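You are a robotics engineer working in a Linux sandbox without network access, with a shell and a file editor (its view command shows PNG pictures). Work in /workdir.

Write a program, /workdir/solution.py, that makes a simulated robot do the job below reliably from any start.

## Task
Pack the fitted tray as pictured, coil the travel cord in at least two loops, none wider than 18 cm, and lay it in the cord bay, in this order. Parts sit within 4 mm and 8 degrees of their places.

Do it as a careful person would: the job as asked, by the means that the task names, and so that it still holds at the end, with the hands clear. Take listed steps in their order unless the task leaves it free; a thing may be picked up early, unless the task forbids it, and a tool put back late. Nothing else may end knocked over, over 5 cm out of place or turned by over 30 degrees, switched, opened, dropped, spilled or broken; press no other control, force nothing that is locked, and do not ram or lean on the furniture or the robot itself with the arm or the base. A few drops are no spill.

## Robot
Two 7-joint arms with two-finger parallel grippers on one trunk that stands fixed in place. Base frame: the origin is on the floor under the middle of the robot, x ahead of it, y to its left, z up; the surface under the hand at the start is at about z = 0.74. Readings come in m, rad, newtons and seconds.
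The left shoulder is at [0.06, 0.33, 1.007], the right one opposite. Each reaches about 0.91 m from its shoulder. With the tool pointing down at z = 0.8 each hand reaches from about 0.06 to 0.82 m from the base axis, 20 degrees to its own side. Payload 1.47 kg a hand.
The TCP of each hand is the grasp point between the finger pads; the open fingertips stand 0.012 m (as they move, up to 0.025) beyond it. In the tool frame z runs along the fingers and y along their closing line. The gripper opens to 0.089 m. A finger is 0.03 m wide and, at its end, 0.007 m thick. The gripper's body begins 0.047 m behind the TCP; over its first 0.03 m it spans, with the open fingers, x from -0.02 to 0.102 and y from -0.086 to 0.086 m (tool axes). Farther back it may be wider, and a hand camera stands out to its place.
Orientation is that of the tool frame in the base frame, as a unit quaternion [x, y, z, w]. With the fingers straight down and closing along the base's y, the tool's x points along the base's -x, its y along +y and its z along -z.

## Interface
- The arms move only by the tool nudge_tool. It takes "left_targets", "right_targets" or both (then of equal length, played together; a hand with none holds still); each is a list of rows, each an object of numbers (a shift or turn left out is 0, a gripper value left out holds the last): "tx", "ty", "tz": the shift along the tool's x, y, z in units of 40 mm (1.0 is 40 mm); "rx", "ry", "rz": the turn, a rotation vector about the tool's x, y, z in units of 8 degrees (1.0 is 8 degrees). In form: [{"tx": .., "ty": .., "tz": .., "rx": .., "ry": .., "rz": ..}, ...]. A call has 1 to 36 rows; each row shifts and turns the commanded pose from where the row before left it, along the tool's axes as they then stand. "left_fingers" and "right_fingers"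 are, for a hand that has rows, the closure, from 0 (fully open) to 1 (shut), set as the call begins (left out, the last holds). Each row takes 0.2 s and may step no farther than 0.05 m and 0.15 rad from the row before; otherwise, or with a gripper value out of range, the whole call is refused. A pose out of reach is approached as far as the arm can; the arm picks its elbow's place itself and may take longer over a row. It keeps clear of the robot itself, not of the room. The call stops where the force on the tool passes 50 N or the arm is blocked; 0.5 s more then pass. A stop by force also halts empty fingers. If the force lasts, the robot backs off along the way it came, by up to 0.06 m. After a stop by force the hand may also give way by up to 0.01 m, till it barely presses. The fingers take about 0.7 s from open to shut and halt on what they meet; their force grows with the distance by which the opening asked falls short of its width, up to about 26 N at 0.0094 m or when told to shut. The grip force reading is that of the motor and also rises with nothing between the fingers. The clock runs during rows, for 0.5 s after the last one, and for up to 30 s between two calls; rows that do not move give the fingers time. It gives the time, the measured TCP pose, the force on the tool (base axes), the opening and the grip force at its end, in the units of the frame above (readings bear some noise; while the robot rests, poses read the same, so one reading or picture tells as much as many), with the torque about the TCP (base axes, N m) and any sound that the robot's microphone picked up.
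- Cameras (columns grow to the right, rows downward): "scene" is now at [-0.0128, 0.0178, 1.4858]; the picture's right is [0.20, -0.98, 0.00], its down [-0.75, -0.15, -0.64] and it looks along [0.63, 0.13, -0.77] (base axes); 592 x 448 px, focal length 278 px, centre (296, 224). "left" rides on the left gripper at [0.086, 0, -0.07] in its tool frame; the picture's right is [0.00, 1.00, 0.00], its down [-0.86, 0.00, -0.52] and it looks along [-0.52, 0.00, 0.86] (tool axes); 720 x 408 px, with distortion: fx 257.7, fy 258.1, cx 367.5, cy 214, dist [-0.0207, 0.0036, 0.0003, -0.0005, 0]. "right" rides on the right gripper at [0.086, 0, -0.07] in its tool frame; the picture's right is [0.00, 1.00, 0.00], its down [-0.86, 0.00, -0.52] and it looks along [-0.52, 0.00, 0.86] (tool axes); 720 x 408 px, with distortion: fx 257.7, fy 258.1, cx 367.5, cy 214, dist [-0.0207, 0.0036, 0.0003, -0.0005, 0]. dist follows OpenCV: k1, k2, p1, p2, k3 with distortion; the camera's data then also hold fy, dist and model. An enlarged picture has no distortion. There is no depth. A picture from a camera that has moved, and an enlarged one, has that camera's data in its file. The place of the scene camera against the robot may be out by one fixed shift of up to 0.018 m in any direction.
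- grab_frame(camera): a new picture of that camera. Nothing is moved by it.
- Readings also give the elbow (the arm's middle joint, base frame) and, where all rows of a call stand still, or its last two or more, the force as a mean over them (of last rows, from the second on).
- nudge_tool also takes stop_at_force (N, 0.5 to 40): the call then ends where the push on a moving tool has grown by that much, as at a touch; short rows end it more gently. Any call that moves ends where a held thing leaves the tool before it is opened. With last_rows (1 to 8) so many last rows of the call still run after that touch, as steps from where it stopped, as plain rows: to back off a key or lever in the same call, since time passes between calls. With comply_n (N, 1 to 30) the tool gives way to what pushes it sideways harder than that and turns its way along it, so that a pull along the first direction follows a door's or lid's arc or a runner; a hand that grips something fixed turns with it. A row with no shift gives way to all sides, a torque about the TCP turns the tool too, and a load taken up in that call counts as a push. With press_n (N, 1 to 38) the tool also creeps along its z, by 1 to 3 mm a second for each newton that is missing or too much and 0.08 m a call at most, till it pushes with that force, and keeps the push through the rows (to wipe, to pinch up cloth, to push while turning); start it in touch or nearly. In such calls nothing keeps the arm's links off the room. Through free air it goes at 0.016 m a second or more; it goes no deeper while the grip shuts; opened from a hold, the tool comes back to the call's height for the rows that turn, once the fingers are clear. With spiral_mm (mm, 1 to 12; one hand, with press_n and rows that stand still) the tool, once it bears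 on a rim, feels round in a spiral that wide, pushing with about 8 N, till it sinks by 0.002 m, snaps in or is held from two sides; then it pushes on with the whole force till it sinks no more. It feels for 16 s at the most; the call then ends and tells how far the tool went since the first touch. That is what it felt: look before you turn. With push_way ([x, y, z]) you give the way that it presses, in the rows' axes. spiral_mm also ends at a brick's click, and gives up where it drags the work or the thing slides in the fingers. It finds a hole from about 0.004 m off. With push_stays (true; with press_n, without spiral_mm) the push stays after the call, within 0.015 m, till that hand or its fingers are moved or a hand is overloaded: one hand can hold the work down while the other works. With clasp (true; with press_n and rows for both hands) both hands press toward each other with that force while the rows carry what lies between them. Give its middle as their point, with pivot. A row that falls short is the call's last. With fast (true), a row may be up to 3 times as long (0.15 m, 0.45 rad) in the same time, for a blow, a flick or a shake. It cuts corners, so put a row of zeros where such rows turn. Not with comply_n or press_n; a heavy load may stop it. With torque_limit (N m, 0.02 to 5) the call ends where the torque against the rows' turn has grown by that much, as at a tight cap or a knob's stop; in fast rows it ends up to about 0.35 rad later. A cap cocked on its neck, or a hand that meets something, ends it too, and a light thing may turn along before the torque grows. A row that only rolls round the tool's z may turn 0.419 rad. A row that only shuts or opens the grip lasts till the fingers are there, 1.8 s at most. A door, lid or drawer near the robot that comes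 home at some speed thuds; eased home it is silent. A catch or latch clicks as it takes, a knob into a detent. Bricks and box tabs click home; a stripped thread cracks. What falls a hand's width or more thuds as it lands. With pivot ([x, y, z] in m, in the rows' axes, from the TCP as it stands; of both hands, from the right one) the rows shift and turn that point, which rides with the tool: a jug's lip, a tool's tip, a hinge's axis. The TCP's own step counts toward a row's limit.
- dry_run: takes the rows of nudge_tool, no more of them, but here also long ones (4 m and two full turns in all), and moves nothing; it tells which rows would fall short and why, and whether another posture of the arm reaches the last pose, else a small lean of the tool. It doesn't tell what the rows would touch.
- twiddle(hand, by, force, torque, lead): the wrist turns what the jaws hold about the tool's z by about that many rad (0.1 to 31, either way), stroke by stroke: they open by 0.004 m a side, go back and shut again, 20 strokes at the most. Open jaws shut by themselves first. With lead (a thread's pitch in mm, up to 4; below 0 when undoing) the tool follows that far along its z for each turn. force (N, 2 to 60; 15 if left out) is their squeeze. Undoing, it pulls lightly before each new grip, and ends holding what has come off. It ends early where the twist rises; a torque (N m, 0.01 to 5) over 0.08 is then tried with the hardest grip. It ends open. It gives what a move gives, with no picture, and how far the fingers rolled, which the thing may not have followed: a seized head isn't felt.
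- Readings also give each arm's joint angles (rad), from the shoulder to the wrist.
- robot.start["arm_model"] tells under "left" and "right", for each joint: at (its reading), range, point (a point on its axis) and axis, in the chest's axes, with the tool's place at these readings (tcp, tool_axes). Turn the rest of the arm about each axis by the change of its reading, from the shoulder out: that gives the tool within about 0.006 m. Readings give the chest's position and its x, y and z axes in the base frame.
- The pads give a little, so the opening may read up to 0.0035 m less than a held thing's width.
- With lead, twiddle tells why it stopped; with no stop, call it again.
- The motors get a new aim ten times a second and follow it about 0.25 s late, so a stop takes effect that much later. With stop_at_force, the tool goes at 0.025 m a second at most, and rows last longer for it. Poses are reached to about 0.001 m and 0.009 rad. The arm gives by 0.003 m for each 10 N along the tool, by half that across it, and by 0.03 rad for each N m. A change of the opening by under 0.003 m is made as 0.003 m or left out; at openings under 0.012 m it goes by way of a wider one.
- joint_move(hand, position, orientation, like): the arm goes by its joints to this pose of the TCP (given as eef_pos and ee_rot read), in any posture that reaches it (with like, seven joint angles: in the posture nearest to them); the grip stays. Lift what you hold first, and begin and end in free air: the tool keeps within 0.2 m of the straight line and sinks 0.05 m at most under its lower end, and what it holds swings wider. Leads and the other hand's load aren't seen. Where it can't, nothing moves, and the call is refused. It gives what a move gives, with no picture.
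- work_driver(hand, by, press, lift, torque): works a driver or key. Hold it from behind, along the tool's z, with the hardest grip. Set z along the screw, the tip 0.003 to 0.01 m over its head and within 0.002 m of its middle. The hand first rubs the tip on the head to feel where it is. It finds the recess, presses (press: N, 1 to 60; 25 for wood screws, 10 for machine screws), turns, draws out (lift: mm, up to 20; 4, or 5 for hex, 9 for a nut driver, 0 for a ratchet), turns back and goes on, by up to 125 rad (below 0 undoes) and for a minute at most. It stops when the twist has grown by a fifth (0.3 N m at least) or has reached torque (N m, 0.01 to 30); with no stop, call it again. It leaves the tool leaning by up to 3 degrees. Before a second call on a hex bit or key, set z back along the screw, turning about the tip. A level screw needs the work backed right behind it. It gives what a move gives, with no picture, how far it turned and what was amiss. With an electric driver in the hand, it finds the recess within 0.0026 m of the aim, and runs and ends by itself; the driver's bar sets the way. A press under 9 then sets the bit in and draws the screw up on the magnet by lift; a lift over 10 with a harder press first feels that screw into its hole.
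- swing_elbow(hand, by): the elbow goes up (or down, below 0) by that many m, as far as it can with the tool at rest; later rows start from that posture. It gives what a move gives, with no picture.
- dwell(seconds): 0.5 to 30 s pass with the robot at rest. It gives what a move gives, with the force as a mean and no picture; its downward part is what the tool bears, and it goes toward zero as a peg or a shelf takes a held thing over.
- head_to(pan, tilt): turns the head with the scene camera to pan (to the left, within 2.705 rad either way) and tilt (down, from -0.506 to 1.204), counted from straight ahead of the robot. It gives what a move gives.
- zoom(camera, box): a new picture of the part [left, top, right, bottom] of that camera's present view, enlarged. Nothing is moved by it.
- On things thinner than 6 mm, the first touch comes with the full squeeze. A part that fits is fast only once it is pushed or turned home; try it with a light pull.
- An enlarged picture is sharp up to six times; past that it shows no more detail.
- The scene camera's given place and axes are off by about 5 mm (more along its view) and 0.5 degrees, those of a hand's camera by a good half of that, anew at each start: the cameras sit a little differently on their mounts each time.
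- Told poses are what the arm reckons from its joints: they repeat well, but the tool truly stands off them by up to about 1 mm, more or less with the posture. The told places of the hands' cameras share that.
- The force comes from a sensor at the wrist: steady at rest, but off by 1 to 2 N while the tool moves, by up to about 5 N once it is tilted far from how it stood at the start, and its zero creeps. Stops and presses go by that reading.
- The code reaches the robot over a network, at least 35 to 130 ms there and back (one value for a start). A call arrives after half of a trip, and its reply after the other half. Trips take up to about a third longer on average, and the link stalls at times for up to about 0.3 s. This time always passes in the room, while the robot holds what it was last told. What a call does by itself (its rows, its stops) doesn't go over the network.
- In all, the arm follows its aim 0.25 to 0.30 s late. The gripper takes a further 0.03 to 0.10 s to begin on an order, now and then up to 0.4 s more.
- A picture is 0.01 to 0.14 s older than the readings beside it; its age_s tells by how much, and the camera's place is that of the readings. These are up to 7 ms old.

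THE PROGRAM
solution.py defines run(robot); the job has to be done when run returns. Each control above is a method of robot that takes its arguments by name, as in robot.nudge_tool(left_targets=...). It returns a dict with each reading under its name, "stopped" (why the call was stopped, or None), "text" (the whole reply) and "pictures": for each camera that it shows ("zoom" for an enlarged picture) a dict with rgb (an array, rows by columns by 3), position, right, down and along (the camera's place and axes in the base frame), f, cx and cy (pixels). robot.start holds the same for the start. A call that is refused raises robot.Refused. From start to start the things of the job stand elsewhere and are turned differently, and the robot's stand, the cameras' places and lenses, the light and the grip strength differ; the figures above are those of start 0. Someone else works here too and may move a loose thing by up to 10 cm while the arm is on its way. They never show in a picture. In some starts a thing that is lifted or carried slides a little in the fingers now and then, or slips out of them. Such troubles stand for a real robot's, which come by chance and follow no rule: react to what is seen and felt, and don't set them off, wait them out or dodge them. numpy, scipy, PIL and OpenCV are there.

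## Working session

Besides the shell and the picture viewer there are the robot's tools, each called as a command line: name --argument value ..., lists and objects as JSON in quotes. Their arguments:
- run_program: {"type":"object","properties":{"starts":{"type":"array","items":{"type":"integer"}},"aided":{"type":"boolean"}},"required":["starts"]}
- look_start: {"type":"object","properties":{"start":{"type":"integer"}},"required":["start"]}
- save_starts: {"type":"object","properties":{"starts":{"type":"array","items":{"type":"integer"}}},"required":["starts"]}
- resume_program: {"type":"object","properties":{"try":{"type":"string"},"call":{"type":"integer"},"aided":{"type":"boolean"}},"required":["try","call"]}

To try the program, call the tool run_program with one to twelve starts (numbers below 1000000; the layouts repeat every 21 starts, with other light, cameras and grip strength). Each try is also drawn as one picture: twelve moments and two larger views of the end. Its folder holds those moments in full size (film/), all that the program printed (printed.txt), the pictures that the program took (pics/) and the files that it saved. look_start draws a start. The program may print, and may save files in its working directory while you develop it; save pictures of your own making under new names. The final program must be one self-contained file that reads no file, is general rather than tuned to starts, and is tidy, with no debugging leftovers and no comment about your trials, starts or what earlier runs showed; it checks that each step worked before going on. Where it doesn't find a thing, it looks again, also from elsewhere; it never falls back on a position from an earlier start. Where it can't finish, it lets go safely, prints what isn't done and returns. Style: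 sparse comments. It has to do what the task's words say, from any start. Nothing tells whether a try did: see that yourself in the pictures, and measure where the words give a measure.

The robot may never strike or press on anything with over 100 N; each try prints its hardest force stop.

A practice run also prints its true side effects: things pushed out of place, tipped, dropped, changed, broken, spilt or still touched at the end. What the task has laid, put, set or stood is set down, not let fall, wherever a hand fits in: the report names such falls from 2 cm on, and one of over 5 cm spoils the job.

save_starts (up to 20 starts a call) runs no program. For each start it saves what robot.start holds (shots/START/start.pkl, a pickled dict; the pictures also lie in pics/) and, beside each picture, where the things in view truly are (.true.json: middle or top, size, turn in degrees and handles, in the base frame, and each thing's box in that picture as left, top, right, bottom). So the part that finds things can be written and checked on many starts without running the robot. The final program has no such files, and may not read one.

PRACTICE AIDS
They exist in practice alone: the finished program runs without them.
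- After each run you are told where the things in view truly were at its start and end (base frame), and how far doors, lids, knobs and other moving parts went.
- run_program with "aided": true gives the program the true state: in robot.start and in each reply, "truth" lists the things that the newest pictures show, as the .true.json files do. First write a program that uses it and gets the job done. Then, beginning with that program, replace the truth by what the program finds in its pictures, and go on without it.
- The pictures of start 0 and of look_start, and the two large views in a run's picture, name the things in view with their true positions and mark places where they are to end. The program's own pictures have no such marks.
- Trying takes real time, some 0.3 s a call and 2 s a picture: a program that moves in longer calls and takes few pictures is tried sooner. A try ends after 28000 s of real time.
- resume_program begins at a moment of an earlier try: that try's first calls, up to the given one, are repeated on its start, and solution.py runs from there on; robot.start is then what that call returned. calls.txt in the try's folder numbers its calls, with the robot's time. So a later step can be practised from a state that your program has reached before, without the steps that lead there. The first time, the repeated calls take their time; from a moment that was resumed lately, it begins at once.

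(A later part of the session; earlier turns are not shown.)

```bash
cd /workdir && ls dev/src && wc -l dev/src/*.py && cat dev/mk.sh && cat dev/e_all.py && cat dev/shim.py
```

```text
00_head.py
10_arm.py
20_view.py
30_fit.py
35_tray.py
40_parts.py
45_find.py
50_room.py
55_move.py
57_look.py
58_pack.py
60_trace.py
62_coil.py
90_main.py
    67 dev/src/00_head.py
   150 dev/src/10_arm.py
    89 dev/src/20_view.py
    43 dev/src/30_fit.py
   112 dev/src/35_tray.py
   104 dev/src/40_parts.py
   180 dev/src/45_find.py
   118 dev/src/50_room.py
    86 dev/src/55_move.py
   184 dev/src/57_look.py
   311 dev/src/58_pack.py
    92 dev/src/60_trace.py
   428 dev/src/62_coil.py
    30 dev/src/90_main.py
  1994 total
#!/bin/sh
cd /workdir; cat dev/src/*.py dev/shim.py "$@" > solution.py; python3 -m py_compile solution.py
_run=run
def run(robot):
    import traceback
    global Coiler
    shim(robot); b=Coiler(robot); spy(b); C=Coiler; Coiler=lambda r: b; co=b.coil
    def coil(): keep(b); log('PACKED at call', NCALL[0]); co()
    b.coil=coil
    try: _run(robot)
    except Exception: print(traceback.format_exc()[-600:])
    finally: Coiler=C; dump(); keep(b)
import pickle
def shim(robot):
    if 'arm_model' not in robot.start:
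        r = robot.dwell(seconds=0.5); robot.start.update({k: v for k, v in r.items() if k != 'pictures'})
        robot.start['chest position'] = [0, 0, 0]; robot.start['chest axes'] = np.eye(3); robot.start['arm_model'] = {}
        for h, g in (('left', 1), ('right', -1)):
            y = .33 * g
            robot.start['arm_model'][h] = dict(at=[0] * 7, range=[[-3.05433, 3.05433], [-2.02458, 2.05949], [-3.05433, 3.05433], [-0.05236, 3.15905], [-3.05433, 3.05433], [-1.65806, 3.10669], [-3.05433, 3.05433]],
                 point=[[.06, y, 1.007], [.06, y, 1.007], [.06, y, 1.3], [.1125, y, 1.3], [.035, y, 1.6425], [.035, y, 1.6425], [-.041, y, 1.7395]],
                 axis=[[0, 0, -g], [0, 1., 0]] * 3 + [[0, 0, -g]], tcp=[-.041, y, 1.8893], tool_axes=np.diag([-1., -1, 1]))
SAVED = []; TAG = ['']
_init = View.__init__
def _keep(self, picture, tcp, gap, mount, tint=None):
    _init(self, picture, tcp, gap, mount, tint); self.n = len(SAVED)
    SAVED.append(dict(picture, tcp=tcp, gap=gap, mount=np.array(mount), tint=tint, tag=TAG[0]))
View.__init__ = _keep
def dump(): pickle.dump(SAVED, open('pics.pkl', 'wb'))
CAL0 = {'left': np.array([-2.0, 0.8, -8.1, 0.7, -0.3, 2.3]) / 1000, 'right': np.array([-3.2, -0.4, 3.5, -0.3, -0.9, -4.3]) / 1000}
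np.set_printoptions(precision=4, suppress=True, linewidth=200)
def log(*a): print(*[np.round(x, 4 if np.abs(x).max() < 1.0 else 1) if isinstance(x, np.ndarray) and x.size else x[:18] + '..' + x[30:75] if isinstance(x, str) and x.startswith('stopped') else x for x in a], f'#{len(SAVED)}', file=open('log.txt', 'a'), flush=True)
def keep(b): pickle.dump((b.room.tray, b.room.parts, b.left.mount, b.left.tint, b.right.mount, b.right.tint, b.room.seen, b.room.walls), open('room.pkl', 'wb'))
TN={'diffuser':'diffuser bowl','nozzle':'styling nozzle','adapter':'plug adapter','spray':'heat spray','cap':'heat spray cap','brush':'round brush','dryer':'blue travel dryer','plug':'travel dryer plug','tray':'fitted tray'}
def truth(b, name):
    t = b.link.reading.get('truth') or []; t = t['things'] if isinstance(t, dict) else t
    return next((x for x in t if x['name'] == TN[name]), None)
def spy(b):
    cf = b.confirm
    def confirm(name, views, *a):
        out = cf(name, views, *a); t = truth(b, name)
        if t and not out: log('TRUEAT', name, t['centre'], t['tilt'], t['yaw'])
        return out
    b.confirm = confirm
NCALL = [0]
_call = Link.call
def counted(self, control, **a): NCALL[0] += 1; return _call(self, control, **a)
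Link.call = counted
```

```bash
cd /workdir && cat dev/src/00_head.py dev/src/10_arm.py dev/src/20_view.py dev/src/50_room.py
```

```text
"""Pack the fitted tray as its leaflet shows, then coil the travel cord into the cord bay."""
import collections
import itertools

import cv2
import numpy as np
from scipy.ndimage import gaussian_filter1d, maximum_filter1d
from scipy.optimize import least_squares
from scipy.spatial import cKDTree
from scipy.spatial.transform import Rotation as Rot

TABLE = 0.74
FLOOR = TABLE + 0.005
RIM = TABLE + 0.0288
UP = np.array([0.0, 0.0, 1.0])
FULL_GAP = 0.0889


class Trouble(Exception):
    """A step did not work out and may be tried again."""


def vec(*values):
    return np.array(values, float)


def unit(v):
    return v / (np.linalg.norm(v, axis=-1, keepdims=True) + 1e-12)


def turn(rotvec):
    return Rot.from_rotvec(rotvec).as_matrix()


def yawed(angle):
    return turn(np.multiply.outer(angle, UP))


def rotvec(R):
    return Rot.from_matrix(R).as_rotvec()


def spin_of(R):
    """The part of a rotation that is a turn about the vertical."""
    return wrap(2 * np.arctan2(*Rot.from_matrix(R).as_quat()[2:]))


def heading(v):
    return np.arctan2(v[..., 1], v[..., 0])


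def wrap(angle, period=2 * np.pi):
    return (angle + period / 2) % period - period / 2


def resample(line, step):
    """Evenly spaced points along a line of points."""
    length = np.r_[0, np.linalg.norm(np.diff(line[:, :3], axis=0), axis=1).cumsum()]
    s = np.linspace(0, length[-1], int(length[-1] / step) + 2)
    return np.array([np.interp(s, length, column) for column in line.T]).T


def aim(yaw=0.0, pitch=0.0, roll=0.0):
    """Fingers down, tipped toward the heading yaw by pitch; at roll 0 the camera leads."""
    return Rot.from_euler("ZYZ", [yaw, -pitch, roll]).as_matrix() @ np.diag([1.0, -1.0, -1.0])


# ---------------------------------------------------------------- arms

def tip_depth(gap):
    """How far the fingertips stand beyond the TCP at this opening."""
    return np.sqrt(0.055 ** 2 - (gap / 2 - 0.009) ** 2) - 0.03004


class Chain:
    """Kinematics of one arm, for many postures at once."""

    def __init__(self, start, side):
        model = start["arm_model"][side]
        origin, axes = np.array(start["chest position"]), np.array(start["chest axes"])
        self.at = np.array(model["at"])
        self.low, self.high = np.array(model["range"]).T
        self.points = origin + np.array(model["point"]) @ axes
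        self.axes = unit(np.array(model["axis"]) @ axes)
        self.tcp = origin + np.array(model["tcp"]) @ axes
        self.tool = turn(rotvec((np.array(model["tool_axes"]) @ axes).T))
        self.cross = np.array([np.cross(np.eye(3), a) for a in self.axes])
        self.shoulder = self.points[0]

    def forward(self, q):
        q = np.atleast_2d(q)
        R, t = np.tile(np.eye(3), (len(q), 1, 1)), np.zeros((len(q), 3))
        points, axes = np.zeros((2, len(q), 7, 3))
        for i, K in enumerate(self.cross):
            points[:, i], axes[:, i] = R @ self.points[i] + t, R @ self.axes[i]
            d = (q[:, i] - self.at[i])[:, None, None]
            R = R @ (np.eye(3) + np.sin(d) * K + (1 - np.cos(d)) * (K @ K))
            t = points[:, i] - R @ self.points[i]
        return R @ self.tcp + t, R @ self.tool, points, axes

    def near_enough(self, p, R):
        """A quick test that leaves out poses far beyond the arm's reach."""
        return np.linalg.norm(p - 0.247 * R[:, :, 2] - self.shoulder, axis=1) < 0.73

    def inverse(self, p, R, q=None, steps=40, swivel=0.0):
        """Joint angles with the elbow high, and how far they miss the pose."""
        p, R = np.atleast_2d(p), np.reshape(R, (-1, 3, 3))
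        if q is None:
            q = np.tile([0, 0.3, 0, 1.5, 0, 1.3, 0], (len(p), 1))
            q[:, 0] = np.sign(self.axes[0, 2]) * heading(p - self.shoulder)
            _, Q, _, axes = self.forward(q)
            Q = turn(np.cross(Q[:, :, 2], R[:, :, 2])) @ Q
            sine = (np.cross(Q[:, :, 0], R[:, :, 0]) * R[:, :, 2]).sum(1) * (axes[:, 6, 2] * -1).round()
            q[:, 6] = np.arctan2(sine, (Q[:, :, 0] * R[:, :, 0]).sum(1))
        q = np.array(np.broadcast_to(q, (len(p), 7)))
        for i in range(steps):
            t, Q, points, axes = self.forward(q)
            miss = np.c_[p - t, 0.3 * rotvec(R @ Q.transpose(0, 2, 1))]
            Jt = np.concatenate([np.cross(axes, t[:, None] - points), 0.3 * axes], 2)
            J = Jt.transpose(0, 2, 1)
            wish = np.zeros_like(q)
            wish[:, 2] = 0.3 * (swivel - q[:, 2]) * (i < steps - 8)
            rest = miss[..., None] - J @ wish[..., None]
            step = wish + (Jt @ np.linalg.solve(J @ Jt + 4e-4 * np.eye(6), rest))[..., 0]
            step *= np.minimum(1, 0.4 / (np.abs(step).max(1, keepdims=True) + 1e-9))
            q = np.clip(q + step, self.low + 0.05, self.high - 0.05)
        return q, np.linalg.norm(miss, axis=1)


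class Link:
    """The robot together with its newest readings."""

    def __init__(self, robot):
        self.robot, self.reading = robot, dict(robot.start)

    def call(self, control, **arguments):
        try:
            reply = getattr(self.robot, control)(**arguments)
        except self.robot.Refused as refusal:
            raise Trouble(f"{control} was refused: {refusal}") from None
        self.reading.update(reply)
        return reply


class Hand:
    def __init__(self, link, side):
        self.link, self.side = link, side
        self.chain = Chain(link.reading, side)
        self.mount, self.tint = np.zeros(6), None

    def read(self, name):
        return np.array(self.link.reading[f"{self.side}_{name}"], float)

    @property
    def p(self):
        return self.read("eef_pos")

    @property
    def R(self):
        return Rot.from_quat(self.read("ee_rot")).as_matrix()

    @property
    def gap(self):
        return float(self.read("finger_gap"))

    def rows(self, poses, step=0.035):
        p, R, rows = self.p, self.R, []
        for q, Q in poses:
            spin = rotvec(R.T @ Q)
            n = max(1, int(np.ceil(max(np.linalg.norm(q - p) / step, np.linalg.norm(spin) / 0.135))))
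            for i in range(n):
                values = np.r_[(q - p) @ R @ turn(spin * i / n) / 0.04, np.degrees(spin) / 8] / n
                rows.append(dict(zip(("tx", "ty", "tz", "rx", "ry", "rz"), values.tolist())))
            p, R = q, Q
        return rows

    def follow(self, poses, step=0.035, **options):
        """Move through the poses; gives the reason if the move was stopped."""
        rows = self.rows(poses, step)
        for i in range(0, len(rows), 36):
            reply = self.link.call("nudge_tool", **{f"{self.side}_targets": rows[i:i + 36]}, **options)
            if reply["stopped"]:
                return reply["stopped"]
        return None

    def move(self, p, R=None, step=0.035, **options):
        return self.follow([(np.array(p, float), self.R if R is None else R)], step, **options)

    def jump(self, p, R, like=None):
        """Go to a pose in free air by the joints."""
        if like is None:
            q, miss = self.chain.inverse(p, R)
            if miss[0] > 0.002:
                raise Trouble("a pose is out of reach")
            like = q[0]
        reply = self.link.call("joint_move", hand=self.side, position=np.array(p, float).tolist(),
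                               orientation=Rot.from_matrix(R).as_quat().tolist(), like=like.tolist())
        if reply["stopped"]:
            raise Trouble(f"the {self.side} arm was stopped: {reply['stopped']}")

    def fingers(self, gap):
        closure = float(np.clip(1 - gap / FULL_GAP, 0, 1))
        self.link.call("nudge_tool", **{f"{self.side}_targets": [{}], f"{self.side}_fingers": closure})
        return self.gap

    def look(self, point=None, size=0.1):
        """An undistorted picture: the whole view, or enlarged round a point."""
        box = [0, 0, 720, 408]
        if point is not None:
            c = ((point - self.p) @ self.R - CAMERA_AT) @ CAMERA_AXES
            half = np.clip(129 * size / c[2], 34, 204) * vec(720 / 408, 1)
            middle = np.clip(vec(367, 214) + 258 * c[:2] / c[2], half, vec(720, 408) - half)
            box = np.r_[middle - half, middle + half].round().astype(int).tolist()
        picture = self.link.call("zoom", camera=self.side, box=box)["pictures"]["zoom"]
        return View(picture, self.p, self.gap, self.mount, self.tint)


# ---------------------------------------------------------------- pictures

CAMERA_AT = vec(0.086, 0, -0.07)
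CAMERA_AXES = turn(rotvec(np.array([[0, 1, 0], [-0.8565, 0, -0.5161], [-0.5161, 0, 0.8565]]).T))


def box_points(x, y, z):
    return np.array(list(itertools.product(x, y, z)), float)


def gripper_pieces(gap):
    """Convex pieces that cover the gripper, in tool axes."""
    tip, half = tip_depth(gap), gap / 2
    pieces = [box_points((-0.02, 0.03), (-0.06, 0.06), (-0.065, -0.047))]
    for sign in (-1, 1):
        pad = box_points((-0.016, 0.016), (half - 0.001, half + 0.008), (tip - 0.045, tip + 0.001))
        back = box_points((-0.016, 0.016), (half, half + 0.017), (tip - 0.045, tip - 0.02))
        lever = box_points((-0.016, 0.018), (0.005, half * 0.6 + 0.055), (-0.06, -0.05))
        pieces += [np.r_[pad, back] * [1, sign, 1], np.r_[back[::2], lever] * [1, sign, 1]]
    return pieces


def hand_pieces(gap):
    """The same for the whole hand with its camera."""
    ring = yawed(np.arange(12) * np.pi / 6)[:, :, 0]
    palm = np.r_[box_points((-0.02, 0.02), (-0.04, 0.04), [-0.047]), 0.046 * ring - 0.125 * UP, 0.046 * ring - 0.2 * UP]
    bracket = np.r_[box_points((0.08, 0.095), (-0.007, 0.007), [-0.085]), box_points([0.03], (-0.007, 0.007), (-0.11, -0.125))]
    return [*gripper_pieces(gap), palm, bracket, box_points((0.075, 0.105), (-0.016, 0.016), (-0.065, -0.095))]


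class View:
    """A picture of a hand camera with its place; mount is that hand's correction."""

    def __init__(self, picture, tcp, gap, mount, tint=None):
        self.rgb = cv2.GaussianBlur(np.asarray(picture["rgb"], np.float32), (0, 0), 0.7)
        self.f, self.centre = picture["f"], vec(picture["cx"], picture["cy"]) - 0.5
        self.told = turn(rotvec(np.array([picture["right"], picture["down"], picture["along"]]).T))
        self.tcp, self.gap, self.tool = tcp, gap, self.told @ CAMERA_AXES.T
        self.tint, self.paints = tint, None
        self.place(mount)

    def place(self, mount):
        self.p = self.tcp + self.tool @ CAMERA_AT + self.told @ mount[:3]
        self.axes = self.told @ turn(mount[3:])

    def project(self, X):
        c = (X - self.p) @ self.axes
        return self.centre + self.f * c[..., :2] / np.maximum(c[..., 2:], 1e-3)

    def scale(self, X):
        """Pixels per metre at this point."""
        return self.f / np.linalg.norm(X - self.p)

    def on_plane(self, uv, z):
        ray = np.concatenate([(uv - self.centre) / self.f, np.ones_like(uv[..., :1])], -1) @ self.axes.T
        return self.p + ray * (z - self.p[2]) / np.minimum(ray[..., 2:], -1e-3)

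    def cover(self, pieces):
        mask = np.zeros(self.rgb.shape[:2], np.uint8)
        for piece in pieces:
            hull = cv2.convexHull(np.clip(self.project(piece), -2e4, 2e4).astype(np.float32))
            cv2.fillConvexPoly(mask, (hull * 8).round().astype(np.int32), 1, shift=3)
        return mask > 0

    def gripper(self):
        return self.cover([self.tcp + piece @ self.tool.T for piece in gripper_pieces(self.gap)])


def sample(image, uv, outside=np.nan):
    """Interpolated values of an image at any array of pixel places."""
    flat = np.asarray(uv, np.float32).reshape(-1, 2)
    grid = np.r_[flat, np.zeros((-len(flat) % 1024, 2), np.float32)].reshape(-1, 1024, 2)
    values = cv2.remap(image, grid, None, cv2.INTER_LINEAR, borderMode=cv2.BORDER_CONSTANT,
                       borderValue=(outside,) * 4)
    return values.reshape(-1, *image.shape[2:])[:len(flat)].reshape(*uv.shape[:-1], *image.shape[2:])


def disc(radius):
    return cv2.getStructuringElement(cv2.MORPH_ELLIPSE, (2 * int(round(radius)) + 1,) * 2)


def viewpoint(eye, target, facing=0.0):
    """The tool pose at which its camera looks from eye at target, the picture's top toward facing."""
    along = unit(target - eye)
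    right = unit(np.cross(along, yawed(facing)[:, 0] + 0.3 * UP))
    R = np.array([right, np.cross(along, right), along]).T @ CAMERA_AXES.T
    return eye - R @ CAMERA_AT, R


# ---------------------------------------------------------------- what stands in the way

CELL = 0.004
CORNER = vec(-0.3, -0.9)
CELLS = np.mgrid[0:400, 0:420, 0:1][..., 0].transpose(1, 2, 0) * CELL + [*CORNER, TABLE]
TALL = 2.0
TRAY_BLOCKS = [  # x from, x to, y from, y to and height in mm, in the tray's frame
    (-125, 125, -188, 188, 5), (-125, -121, -188, 188, 29), (121, 125, -188, 188, 29), (-125, 125, -188, -184, 29),
    (-125, 125, 184, 188, 29), (43, 47, -188, -8, 29), (-55, 47, -12, -8, 29), (-35, 55, 3, 93, 18),
    (62, 118, 9, 180, 18), (71, 99, -37, -17, 24), (63, 106, -177, -105, 24), (21, 38, 109, 171, 43),
    (-33, -17, 98, 180, 43), (-118, -112, 125, 155, 43), (-98, -53, 30, 54, 43)]


def stamp(heights, pieces):
    """Raise a height map to the tops of these convex pieces."""
    for piece in pieces:
        hull = cv2.convexHull(((piece[:, :2] - CORNER)[:, ::-1] / CELL * 8).round().astype(np.int32))
        layer = cv2.fillConvexPoly(np.zeros_like(heights), hull, float(piece[:, 2].max()), shift=3)
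        np.maximum(heights, layer, out=heights)
    return heights


def hand_points(gap):
    """Points on the fingers, and on the rest of the hand, in tool axes."""
    tip, half, across = tip_depth(gap), gap / 2, np.linspace(-0.014, 0.014, 5)
    fingers = np.r_[box_points(across, (half, half + 0.007), (tip, tip - 0.008, tip - 0.016)),
                    box_points(across, (half, half + 0.007, half + 0.014), np.arange(tip - 0.024, -0.035, -0.008))]
    body = np.concatenate([
        box_points((-0.018, 0, 0.018), np.linspace(0, 0.6 * half + 0.055, 5), (-0.047, -0.07)),
        box_points((0.04, 0.06, 0.08, 0.1), (0.01, 0.028), (-0.047, -0.07, -0.09)),
        (0.042 * yawed(np.linspace(0, np.pi, 7))[:, None, :, 0] - np.outer(np.arange(0.08, 0.2, 0.022), UP)).reshape(-1, 3)])
    return [np.r_[points, points * [1, -1, 1]] for points in (fingers, body)]


class Relief:
    """A height map that tells how far things stay above it."""

    def __init__(self, heights):
        self.maps = {0: heights}

    def at(self, points, radius=0):
        if radius not in self.maps:
            self.maps[radius] = cv2.dilate(self.maps[0], disc(radius / CELL))
        i = np.clip(((points[..., :2] - CORNER) / CELL).round().astype(int), 0, np.array(CELLS.shape[:2]) - 1)
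        return self.maps[radius][i[..., 0], i[..., 1]]

    def above(self, p, R, points, radius):
        points = p[..., None, :] + points @ np.swapaxes(R, -1, -2)
        return (points[..., 2] - self.at(points, radius)).min(-1)

    def hand(self, p, R, gap, radius):
        fingers, body = hand_points(gap)
        return np.minimum(self.above(p, R, fingers, radius), self.above(p, R, body, radius + 0.008) - 0.004)

    def arm(self, joints):
        elbow, wrist = joints[:, 3:4], np.concatenate([joints[:, 5:], (joints[:, 3:4] + joints[:, 5:6]) / 2], 1)
        return np.min([(points[..., 2] - self.at(points, r)).min(1) - r for points, r in ((elbow, 0.09), (wrist, 0.06))], 0)


class Room:
    """The tray, the parts, and a height map of everything else."""

    def __init__(self):
        self.tray, self.parts = None, {}
        self.seen = np.full(CELLS.shape[:2], TABLE, np.float32)
        self.walls = np.zeros(CELLS.shape[:2], bool)

    def carve(self, views, where):
        """Keep standing only what hides the bare table in all of these views."""
        bare = [cv2.GaussianBlur(coat(view, "table"), (0, 0), 0.7) for view in views]
        cells = np.argwhere(where & (CELLS[..., 0] > self.tray[0] - 0.36) & ~self.walls & ~self.on_tray(CELLS, 0.006))
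        for z in np.r_[np.arange(TABLE, 0.83, 0.005), np.arange(0.83, 1.0, 0.015), TALL]:
            points = CELLS[tuple(cells.T)] + (min(z, 1.0) - TABLE) * UP
            values = np.array([sample(image, view.project(points)) for view, image in zip(views, bare)])
            free = (values > 0.7).any(0)
            known = free | (np.isfinite(values).sum(0) >= 2) | (z > TABLE)
            self.seen[tuple(cells[known].T)] = z
            cells = cells[known & ~free]
            if not len(cells):
                break

    def on_tray(self, points, margin=0.0):
        return (np.abs(to_tray(self.tray, points)[..., :2]) < TRAY_HALF + margin).all(-1)

    def tray_pieces(self):
        return [from_tray(self.tray, box_points(b[:2], b[2:4], b[4:]) / 1000) + TABLE * UP for b in TRAY_BLOCKS]

    def find_walls(self):
        x, y, _ = np.moveaxis(CELLS - [*self.tray[:2], 0], -1, 0)
        tall = self.seen == TALL
        left = (tall[np.abs(x[:, 0] - 0.1) < 0.15].mean(0) > 0.85) & (y[0] > 0.3)
        back = (tall[:, np.abs(y[0] + 0.35) < 0.12].mean(1) > 0.85) & (x[:, 0] > 0.2)
        self.walls = (left.cumsum() > 0) | (back.cumsum() > 0)[:, None]

    def forget(self, name):
        """Take a known part out of the height map; its own shape stands for it."""
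        if name in self.parts:
            footprint = stamp(np.zeros_like(self.seen), placed(name, self.parts[name]))
            self.seen[cv2.dilate(footprint, disc(8 if name == "dryer" else 3)) > 0] = TABLE

    def relief(self, without=None):
        heights = self.seen.copy()
        if self.tray is None:
            return Relief(heights)
        tall, run = heights == TALL, np.zeros_like(heights)
        for i in range(1, len(run)):
            run[i] = (run[i - 1] + CELL) * (heights[i] > TABLE + 0.05)
        behind = np.abs(CELLS[..., 1] - self.tray[1]) < 0.25
        leaning = TABLE + np.maximum(0.015 + 1.2 * run, 0.1 * ~behind)  # leaflets lean back
        heights[tall] = leaning[tall]
        heights[self.walls] = TALL
        stamp(heights, self.tray_pieces())
        for name, T in self.parts.items():
            if name != without:
                stamp(heights, placed(name, T))
        return Relief(heights)
```

```bash
cd /workdir && cat dev/src/55_move.py dev/src/57_look.py
```

```text
# ---------------------------------------------------------------- moving about

SAFE = 0.04


def outward(hand, p):
    return unit((p - hand.chain.shoulder) * [1, 1, 0])


class Bench:
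    """Both arms in the room."""

    def __init__(self, robot):
        self.link, self.room = Link(robot), Room()
        self.hands = self.left, self.right = Hand(self.link, "left"), Hand(self.link, "right")

    def aloft(self, hand, relief, p, R, extra, q=None):
        """A pose well clear of everything that is reached from this one in a straight line."""
        gap, up = hand.gap, max(0, SAFE + extra - relief.hand(p, R, hand.gap, 0.024))
        spots = np.array([p + min(up, 0.3) * UP - pull * outward(hand, p) for pull in (0, 0.02, 0.04, 0.07, 0.1, 0.15, 0.2)])
        angles, miss = hand.chain.inverse(spots, np.tile(R, (len(spots), 1, 1)), q, swivel=0 if q is None else q[2])
        for spot, q in zip(spots[miss < 0.001], angles[miss < 0.001]):
            line = relief.hand(np.linspace(p, spot, 12), R, gap, 0.004)
            if line.min() >= min(line[0], 0.01) - 0.001 and relief.hand(spot, R, gap, 0.024) > SAFE - 0.005:
                return spot, q
        return None

    def travel(self, hand, p, R):
        """Take the empty hand to a pose, over everything in between."""
        if np.linalg.norm(hand.p - p) < 0.004 and np.linalg.norm(rotvec(hand.R.T @ R)) < 0.03:
            return
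        relief, now = self.room.relief(), hand.read("joint angles")
        for extra in (0, 0.03, 0.07, 0.12, 0.2):
            start, goal = self.aloft(hand, relief, hand.p, hand.R, extra, now), self.aloft(hand, relief, p, R, extra)
            if start is None or goal is None:
                continue
            tcp, tool, joints, _ = hand.chain.forward(np.linspace(start[1], goal[1], 20))
            if relief.hand(tcp, tool, hand.gap, 0.016).min() > SAFE - 0.015 and relief.arm(joints).min() > 0:
                if np.linalg.norm(start[0] - hand.p) > 0.002:
                    hand.move(start[0])
                hand.jump(goal[0], R, goal[1])
                if np.linalg.norm(goal[0] - p) > 0.002 and hand.move(p, R):
                    raise Trouble(f"the {hand.side} hand was held up on its way")
                return
        raise Trouble(f"there is no clear way for the {hand.side} hand")

    def park(self, hand):
        side = 0.28 if hand is self.left else -0.45
        self.travel(hand, vec(0.33, side, 1.08), aim())

    def go(self, hand, p, R):
        """Travel with the other arm out of the way."""
        self.park(self.left if hand is self.right else self.right)
        try:
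            self.travel(hand, p, R)
        except Trouble as why:
            log("via park:", why)  #D
            self.park(hand)
            self.travel(hand, p, R)

    def glance(self, hand, eye, target, facing, size=None):
        """A picture of the target from about there, or None if the hand cannot get there."""
        relief = self.room.relief()
        tries = [viewpoint(eye - pull * outward(hand, eye), target, np.radians(facing + more))
                 for pull in (0, 0.03, 0.06, 0.1, 0.15, 0.2) for more in (0, 30, -30)]
        p, R = map(np.array, zip(*tries))
        q, miss = hand.chain.inverse(p, R)
        fine = (miss < 0.001) & (relief.hand(p, R, hand.gap, 0.024) > SAFE) & (relief.arm(hand.chain.forward(q)[2]) > 0)
        for i in np.flatnonzero(fine)[:2]:
            try:
                self.go(hand, p[i], R[i])
                return hand.look() if size is None else hand.look(target, size)
            except Trouble as why:
                log("glance:", why)  #D
        return None

    def tour(self, hand, centre, stops, size=None):
        """Pictures from several stops: (eye, target) from the centre, and the heading faced."""
        centre = vec(centre[0], centre[1], TABLE)
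        views = [self.glance(hand, centre + eye, centre + [*target, 0], facing, size) for eye, target, facing in stops]
        views = [view for view in views if view is not None]
        if not views:
            raise Trouble(f"the {hand.side} hand cannot get a view")
        return views


# ---------------------------------------------------------------- surveying the table

ORDER = ["diffuser", "nozzle", "adapter", "spray", "cap", "brush", "dryer"]
LEFT_TRAY = [((-0.06, 0.05, 0.27), (-0.02, 0.02), -100), ((-0.06, -0.06, 0.27), (-0.02, -0.02), 70)]
LEFT_SIDE = [((-0.05, 0.2, 0.3), (0.05, 0.35), 30), ((0.1, 0.25, 0.3), (0.08, 0.35), 20)]
RIGHT_TRAY = [((-0.06, -0.05, 0.27), (-0.02, -0.02), 100), ((-0.1, -0.02, 0.3), (-0.05, -0.02), 0),
              ((-0.08, -0.12, 0.3), (-0.03, -0.1), -70)]
RIGHT_SIDE = [((-0.06, -0.25, 0.35), (-0.02, -0.33), -70), ((-0.18, -0.37, 0.33), (-0.16, -0.37), 0),
              ((0.14, -0.34, 0.33), (0.16, -0.34), 0), ((-0.02, -0.55, 0.35), (0.0, -0.42), 90)]
FRONT = [((-0.22, -0.1, 0.33), (-0.22, -0.05), 80), ((-0.25, 0.06, 0.33), (-0.22, 0.1), 80)]
ROUND = [((-0.08, 0.07, 0.24), (0, 0), -20), ((-0.08, -0.09, 0.24), (0, 0), 25)]
ALL_ROUND = [((0.16 * x, 0.16 * y, 0.2), (0, 0), facing) for x, y, facing in ((0, -1, -90), (1, 0, 0), (0, 1, 90), (-1, 0, 180))]
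FOUND = 0.44


class Surveyor(Bench):
    """Knows where things are; upset holds the parts that may have fallen."""

    def __init__(self, robot):
        super().__init__(robot)
        self.upset = set()

    def overlook_tray(self):
        """A view of the whole tray, and its rough pose."""
        for eye in ((0.55, 0.09, 1.17), (0.52, -0.02, 1.2), (0.45, 0.2, 1.2), (0.6, 0.12, 1.12)):
            view = self.glance(self.left, vec(*eye), vec(eye[0] + 0.03, eye[1], TABLE), 0)
            tray = spot_tray(view) if view else None
            if tray is not None:
                return view, fit_tray([view], tray)[0]
        raise Trouble("the tray is nowhere to be seen")

    def survey(self):
        room = self.room
        first, tray = self.overlook_tray()
        left = [first] + self.tour(self.left, tray, LEFT_TRAY)
        beside = self.tour(self.left, tray, LEFT_SIDE)
        right = self.tour(self.right, tray, RIGHT_TRAY)
        loose = self.tour(self.right, tray, RIGHT_SIDE)
        views = left + beside + right + loose
        hands = [self.left] * len(left + beside) + [self.right] * len(right + loose)
        room.tray, share = fit_tray(views, tray, hands=hands)
        log("tray", room.tray, round(share, 2))  #D
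        for hand in self.hands:
            own = [view for view, owner in zip(views, hands) if owner is hand]
            hand.tint = table_tint(own, room.tray)
            for view in own:
                view.tint = hand.tint
        room.carve(views, ~room.walls)
        room.find_walls()
        for name in ORDER:
            self.search(name, beside if name == "dryer" else loose)

    def spots(self, views):
        """Where something might rest within these views."""
        spots = box_points(np.arange(0.25, 1.05, 0.005), np.arange(-0.7, 0.6, 0.005), [TABLE])
        inside = [np.abs(view.project(spots) / view.rgb.shape[1::-1] - 0.5).max(1) < 0.48 for view in views]
        spots = spots[(np.sum(inside, 0) >= min(2, len(views))) & (Relief(self.room.walls * TALL).at(spots) == 0)]
        spots[self.room.on_tray(spots), 2] = FLOOR
        return spots

    def search(self, name, views, leads=()):
        """Look for a part anywhere in these views, and leaning near any of the leads."""
        spots = self.spots(views)
        for other, T in self.room.parts.items():
            if other != name:
                spots = spots[np.linalg.norm(spots[:, :2] - T[:2, 3], axis=1) > 0.02]
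        low = Relief(self.room.seen).at(spots) < TABLE + 0.15
        falls = [None, *FALLS.get(name, [])] if name in self.upset else [None]
        fits = [find(name, views, some, fall) for some in (spots[low], spots[~low]) if len(some) for fall in falls]
        fits = sorted(fits, key=lambda fit: -fit[1])[:3]
        if leads and (not fits or fits[0][1] < 0.75):
            leaning = [loosened(name, T, views) for T in [*leads, *[T for T, _ in fits]]]
            fits += [(T, score - 0.06) for T, score in leaning]
        T, score = max(fits, key=lambda fit: fit[1], default=(None, 0))
        log("search", name, *([] if T is None else [T[:3, 3], T[:3, 2].round(2)]), np.array([s for _, s in fits]).round(2))  #D
        self.room.parts.pop(name, None)
        if score > FOUND:
            self.room.parts[name] = right_way_up(name, T, views) if leads else T
            self.room.forget(name)
        return score > FOUND

    def examine(self, name):
        """Look at a part that may have fallen from all round."""
        room = self.room
        for _ in range(2):
            T = room.parts[name]
            middle = moved(T, MIDDLES[name])
            views = self.tour(self.left if middle[1] > room.tray[1] + 0.03 else self.right, middle, ALL_ROUND, 0.25)
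            if room.on_tray(middle):
                self.refit_tray(views)
            if not self.search(name, views, [T]):
                return
            if np.linalg.norm(moved(room.parts[name], MIDDLES[name]) - middle) < 0.06:
                break
        log("examined", name, moved(room.parts[name], MIDDLES[name]), room.parts[name][:3, 2].round(2), truth(self, name) and [truth(self, name)[k] for k in ("centre", "tilt", "yaw")])  #D
        self.upset.discard(name)

    def others(self, name):
        return [piece for other, T in self.room.parts.items() if other != name for piece in placed(other, T)]

    def confirm(self, name, views):
        """Fit a part anew near where it was last seen."""
        if name not in self.room.parts:
            return False
        T = self.room.parts[name]
        spread = vec(0.004, 0.004, 0, 0, 0, 0.1 * (name in PERIODS or fallen(T)))
        above = RING_TOP if np.linalg.norm((T - self.place(name))[:2, 3]) < 0.01 else 0
        starts = [frame(shift, np.eye(3)) @ T for shift in np.r_[[vec(0, 0, 0)], box_points((-0.003, 0.003), (-0.003, 0.003), [0])]]
        fit, score = best_fit(name, starts, views, spread, (4, 2.5, 1.5, 1.5), above=above)
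        colour = likeness(name, fit, views)
        log("confirm", name, (fit - T)[:3, 3] * 1000, round(np.degrees(rotvec(fit[:3, :3] @ T[:3, :3].T)[2]), 1), round(colour, 2), round(score / (colour + 1e-9), 2))  #D
        there = colour > 0.2 and score > 0.55 * colour
        if there:
            self.room.parts[name] = fit
        return there

    def place(self, name):
        """The pose in which a part belongs."""
        x, y, z, yaw = PLACES[name]
        T = frame(from_tray(self.room.tray, vec(x, y, TABLE + z)), yawed(self.room.tray[2] + np.radians(yaw)))
        if name == "cap" and "spray" in self.room.parts:
            T[:2, 3] = self.room.parts["spray"][:2, 3]
        return T

    def refit_tray(self, views):
        """Follow the tray, and what lies in it, if it has been pushed."""
        room, hidden = self.room, self.others(None)
        tray, share = room.tray, 0
        for shift in np.r_[[vec(0, 0, 0)], box_points((-0.004, 0.004), (-0.004, 0.004), [0])]:
            if share < 0.8:
                tray, share = max((tray, share), fit_tray(views, room.tray + shift, hidden, reaches=(3.9, 3, 2, 1.5)), key=lambda fit: fit[1])
        if share < 0.5:
            view, tray = self.overlook_tray()
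            tray, share = fit_tray([view, *views, *self.tour(self.left, tray, LEFT_TRAY)], tray, hidden)
        log("refit tray", (tray - room.tray) * 1000, round(share, 2))  #D
        if share > 0.5:
            change = frame(vec(*tray[:2], 0), yawed(tray[2] - room.tray[2])) @ frame(-vec(*room.tray[:2], 0), np.eye(3))
            if np.abs(tray - room.tray)[:2].max() > 0.0025:
                room.parts = {name: change @ T if room.on_tray(T[:3, 3]) else T for name, T in room.parts.items()}
            room.tray = tray

    def beside_tray(self, points):
        return to_tray(self.room.tray, points)[..., 1] < -TRAY_HALF[1]

    def review_loose(self):
        """Look again at everything to the right of the tray."""
        room = self.room
        views = self.tour(self.right, room.tray, RIGHT_SIDE)
        room.carve(views, self.beside_tray(CELLS))
        for name in [name for name, T in room.parts.items() if self.beside_tray(T[:3, 3])]:
            if self.confirm(name, views) or self.search(name, views):
                room.forget(name)

    def review(self, name):
        """Look again at a part that is on or near the tray."""
        room = self.room
        middle = moved(room.parts[name], MIDDLES[name])
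        if middle[1] > room.tray[1] + 0.2:
            views = self.tour(self.left, room.tray, LEFT_SIDE)
            if not self.confirm(name, views):
                self.search(name, views)
            return
        views = self.tour(self.left if middle[1] > room.tray[1] else self.right, middle, ROUND, 0.25)
        if room.on_tray(middle):
            self.refit_tray(views)
        if not self.confirm(name, views):
            self.upset.add(name)

    def locate(self, name):
        """The present pose of a part, from new pictures."""
        room = self.room
        if name in room.parts and name not in self.upset:
            self.review_loose() if self.beside_tray(room.parts[name][:3, 3]) else self.review(name)
        if name in room.parts and name in self.upset:
            self.examine(name)
        for hand, stops in ((self.right, RIGHT_SIDE), (self.right, RIGHT_TRAY), (self.right, FRONT), (self.left, LEFT_SIDE)):
            if name not in room.parts and self.search(name, self.tour(hand, room.tray, stops)) and name in self.upset:
                self.examine(name)
        if name not in room.parts:
            self.upset.add(name)
            raise Trouble(f"the {name} is nowhere to be seen")
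        return room.parts[name]
```

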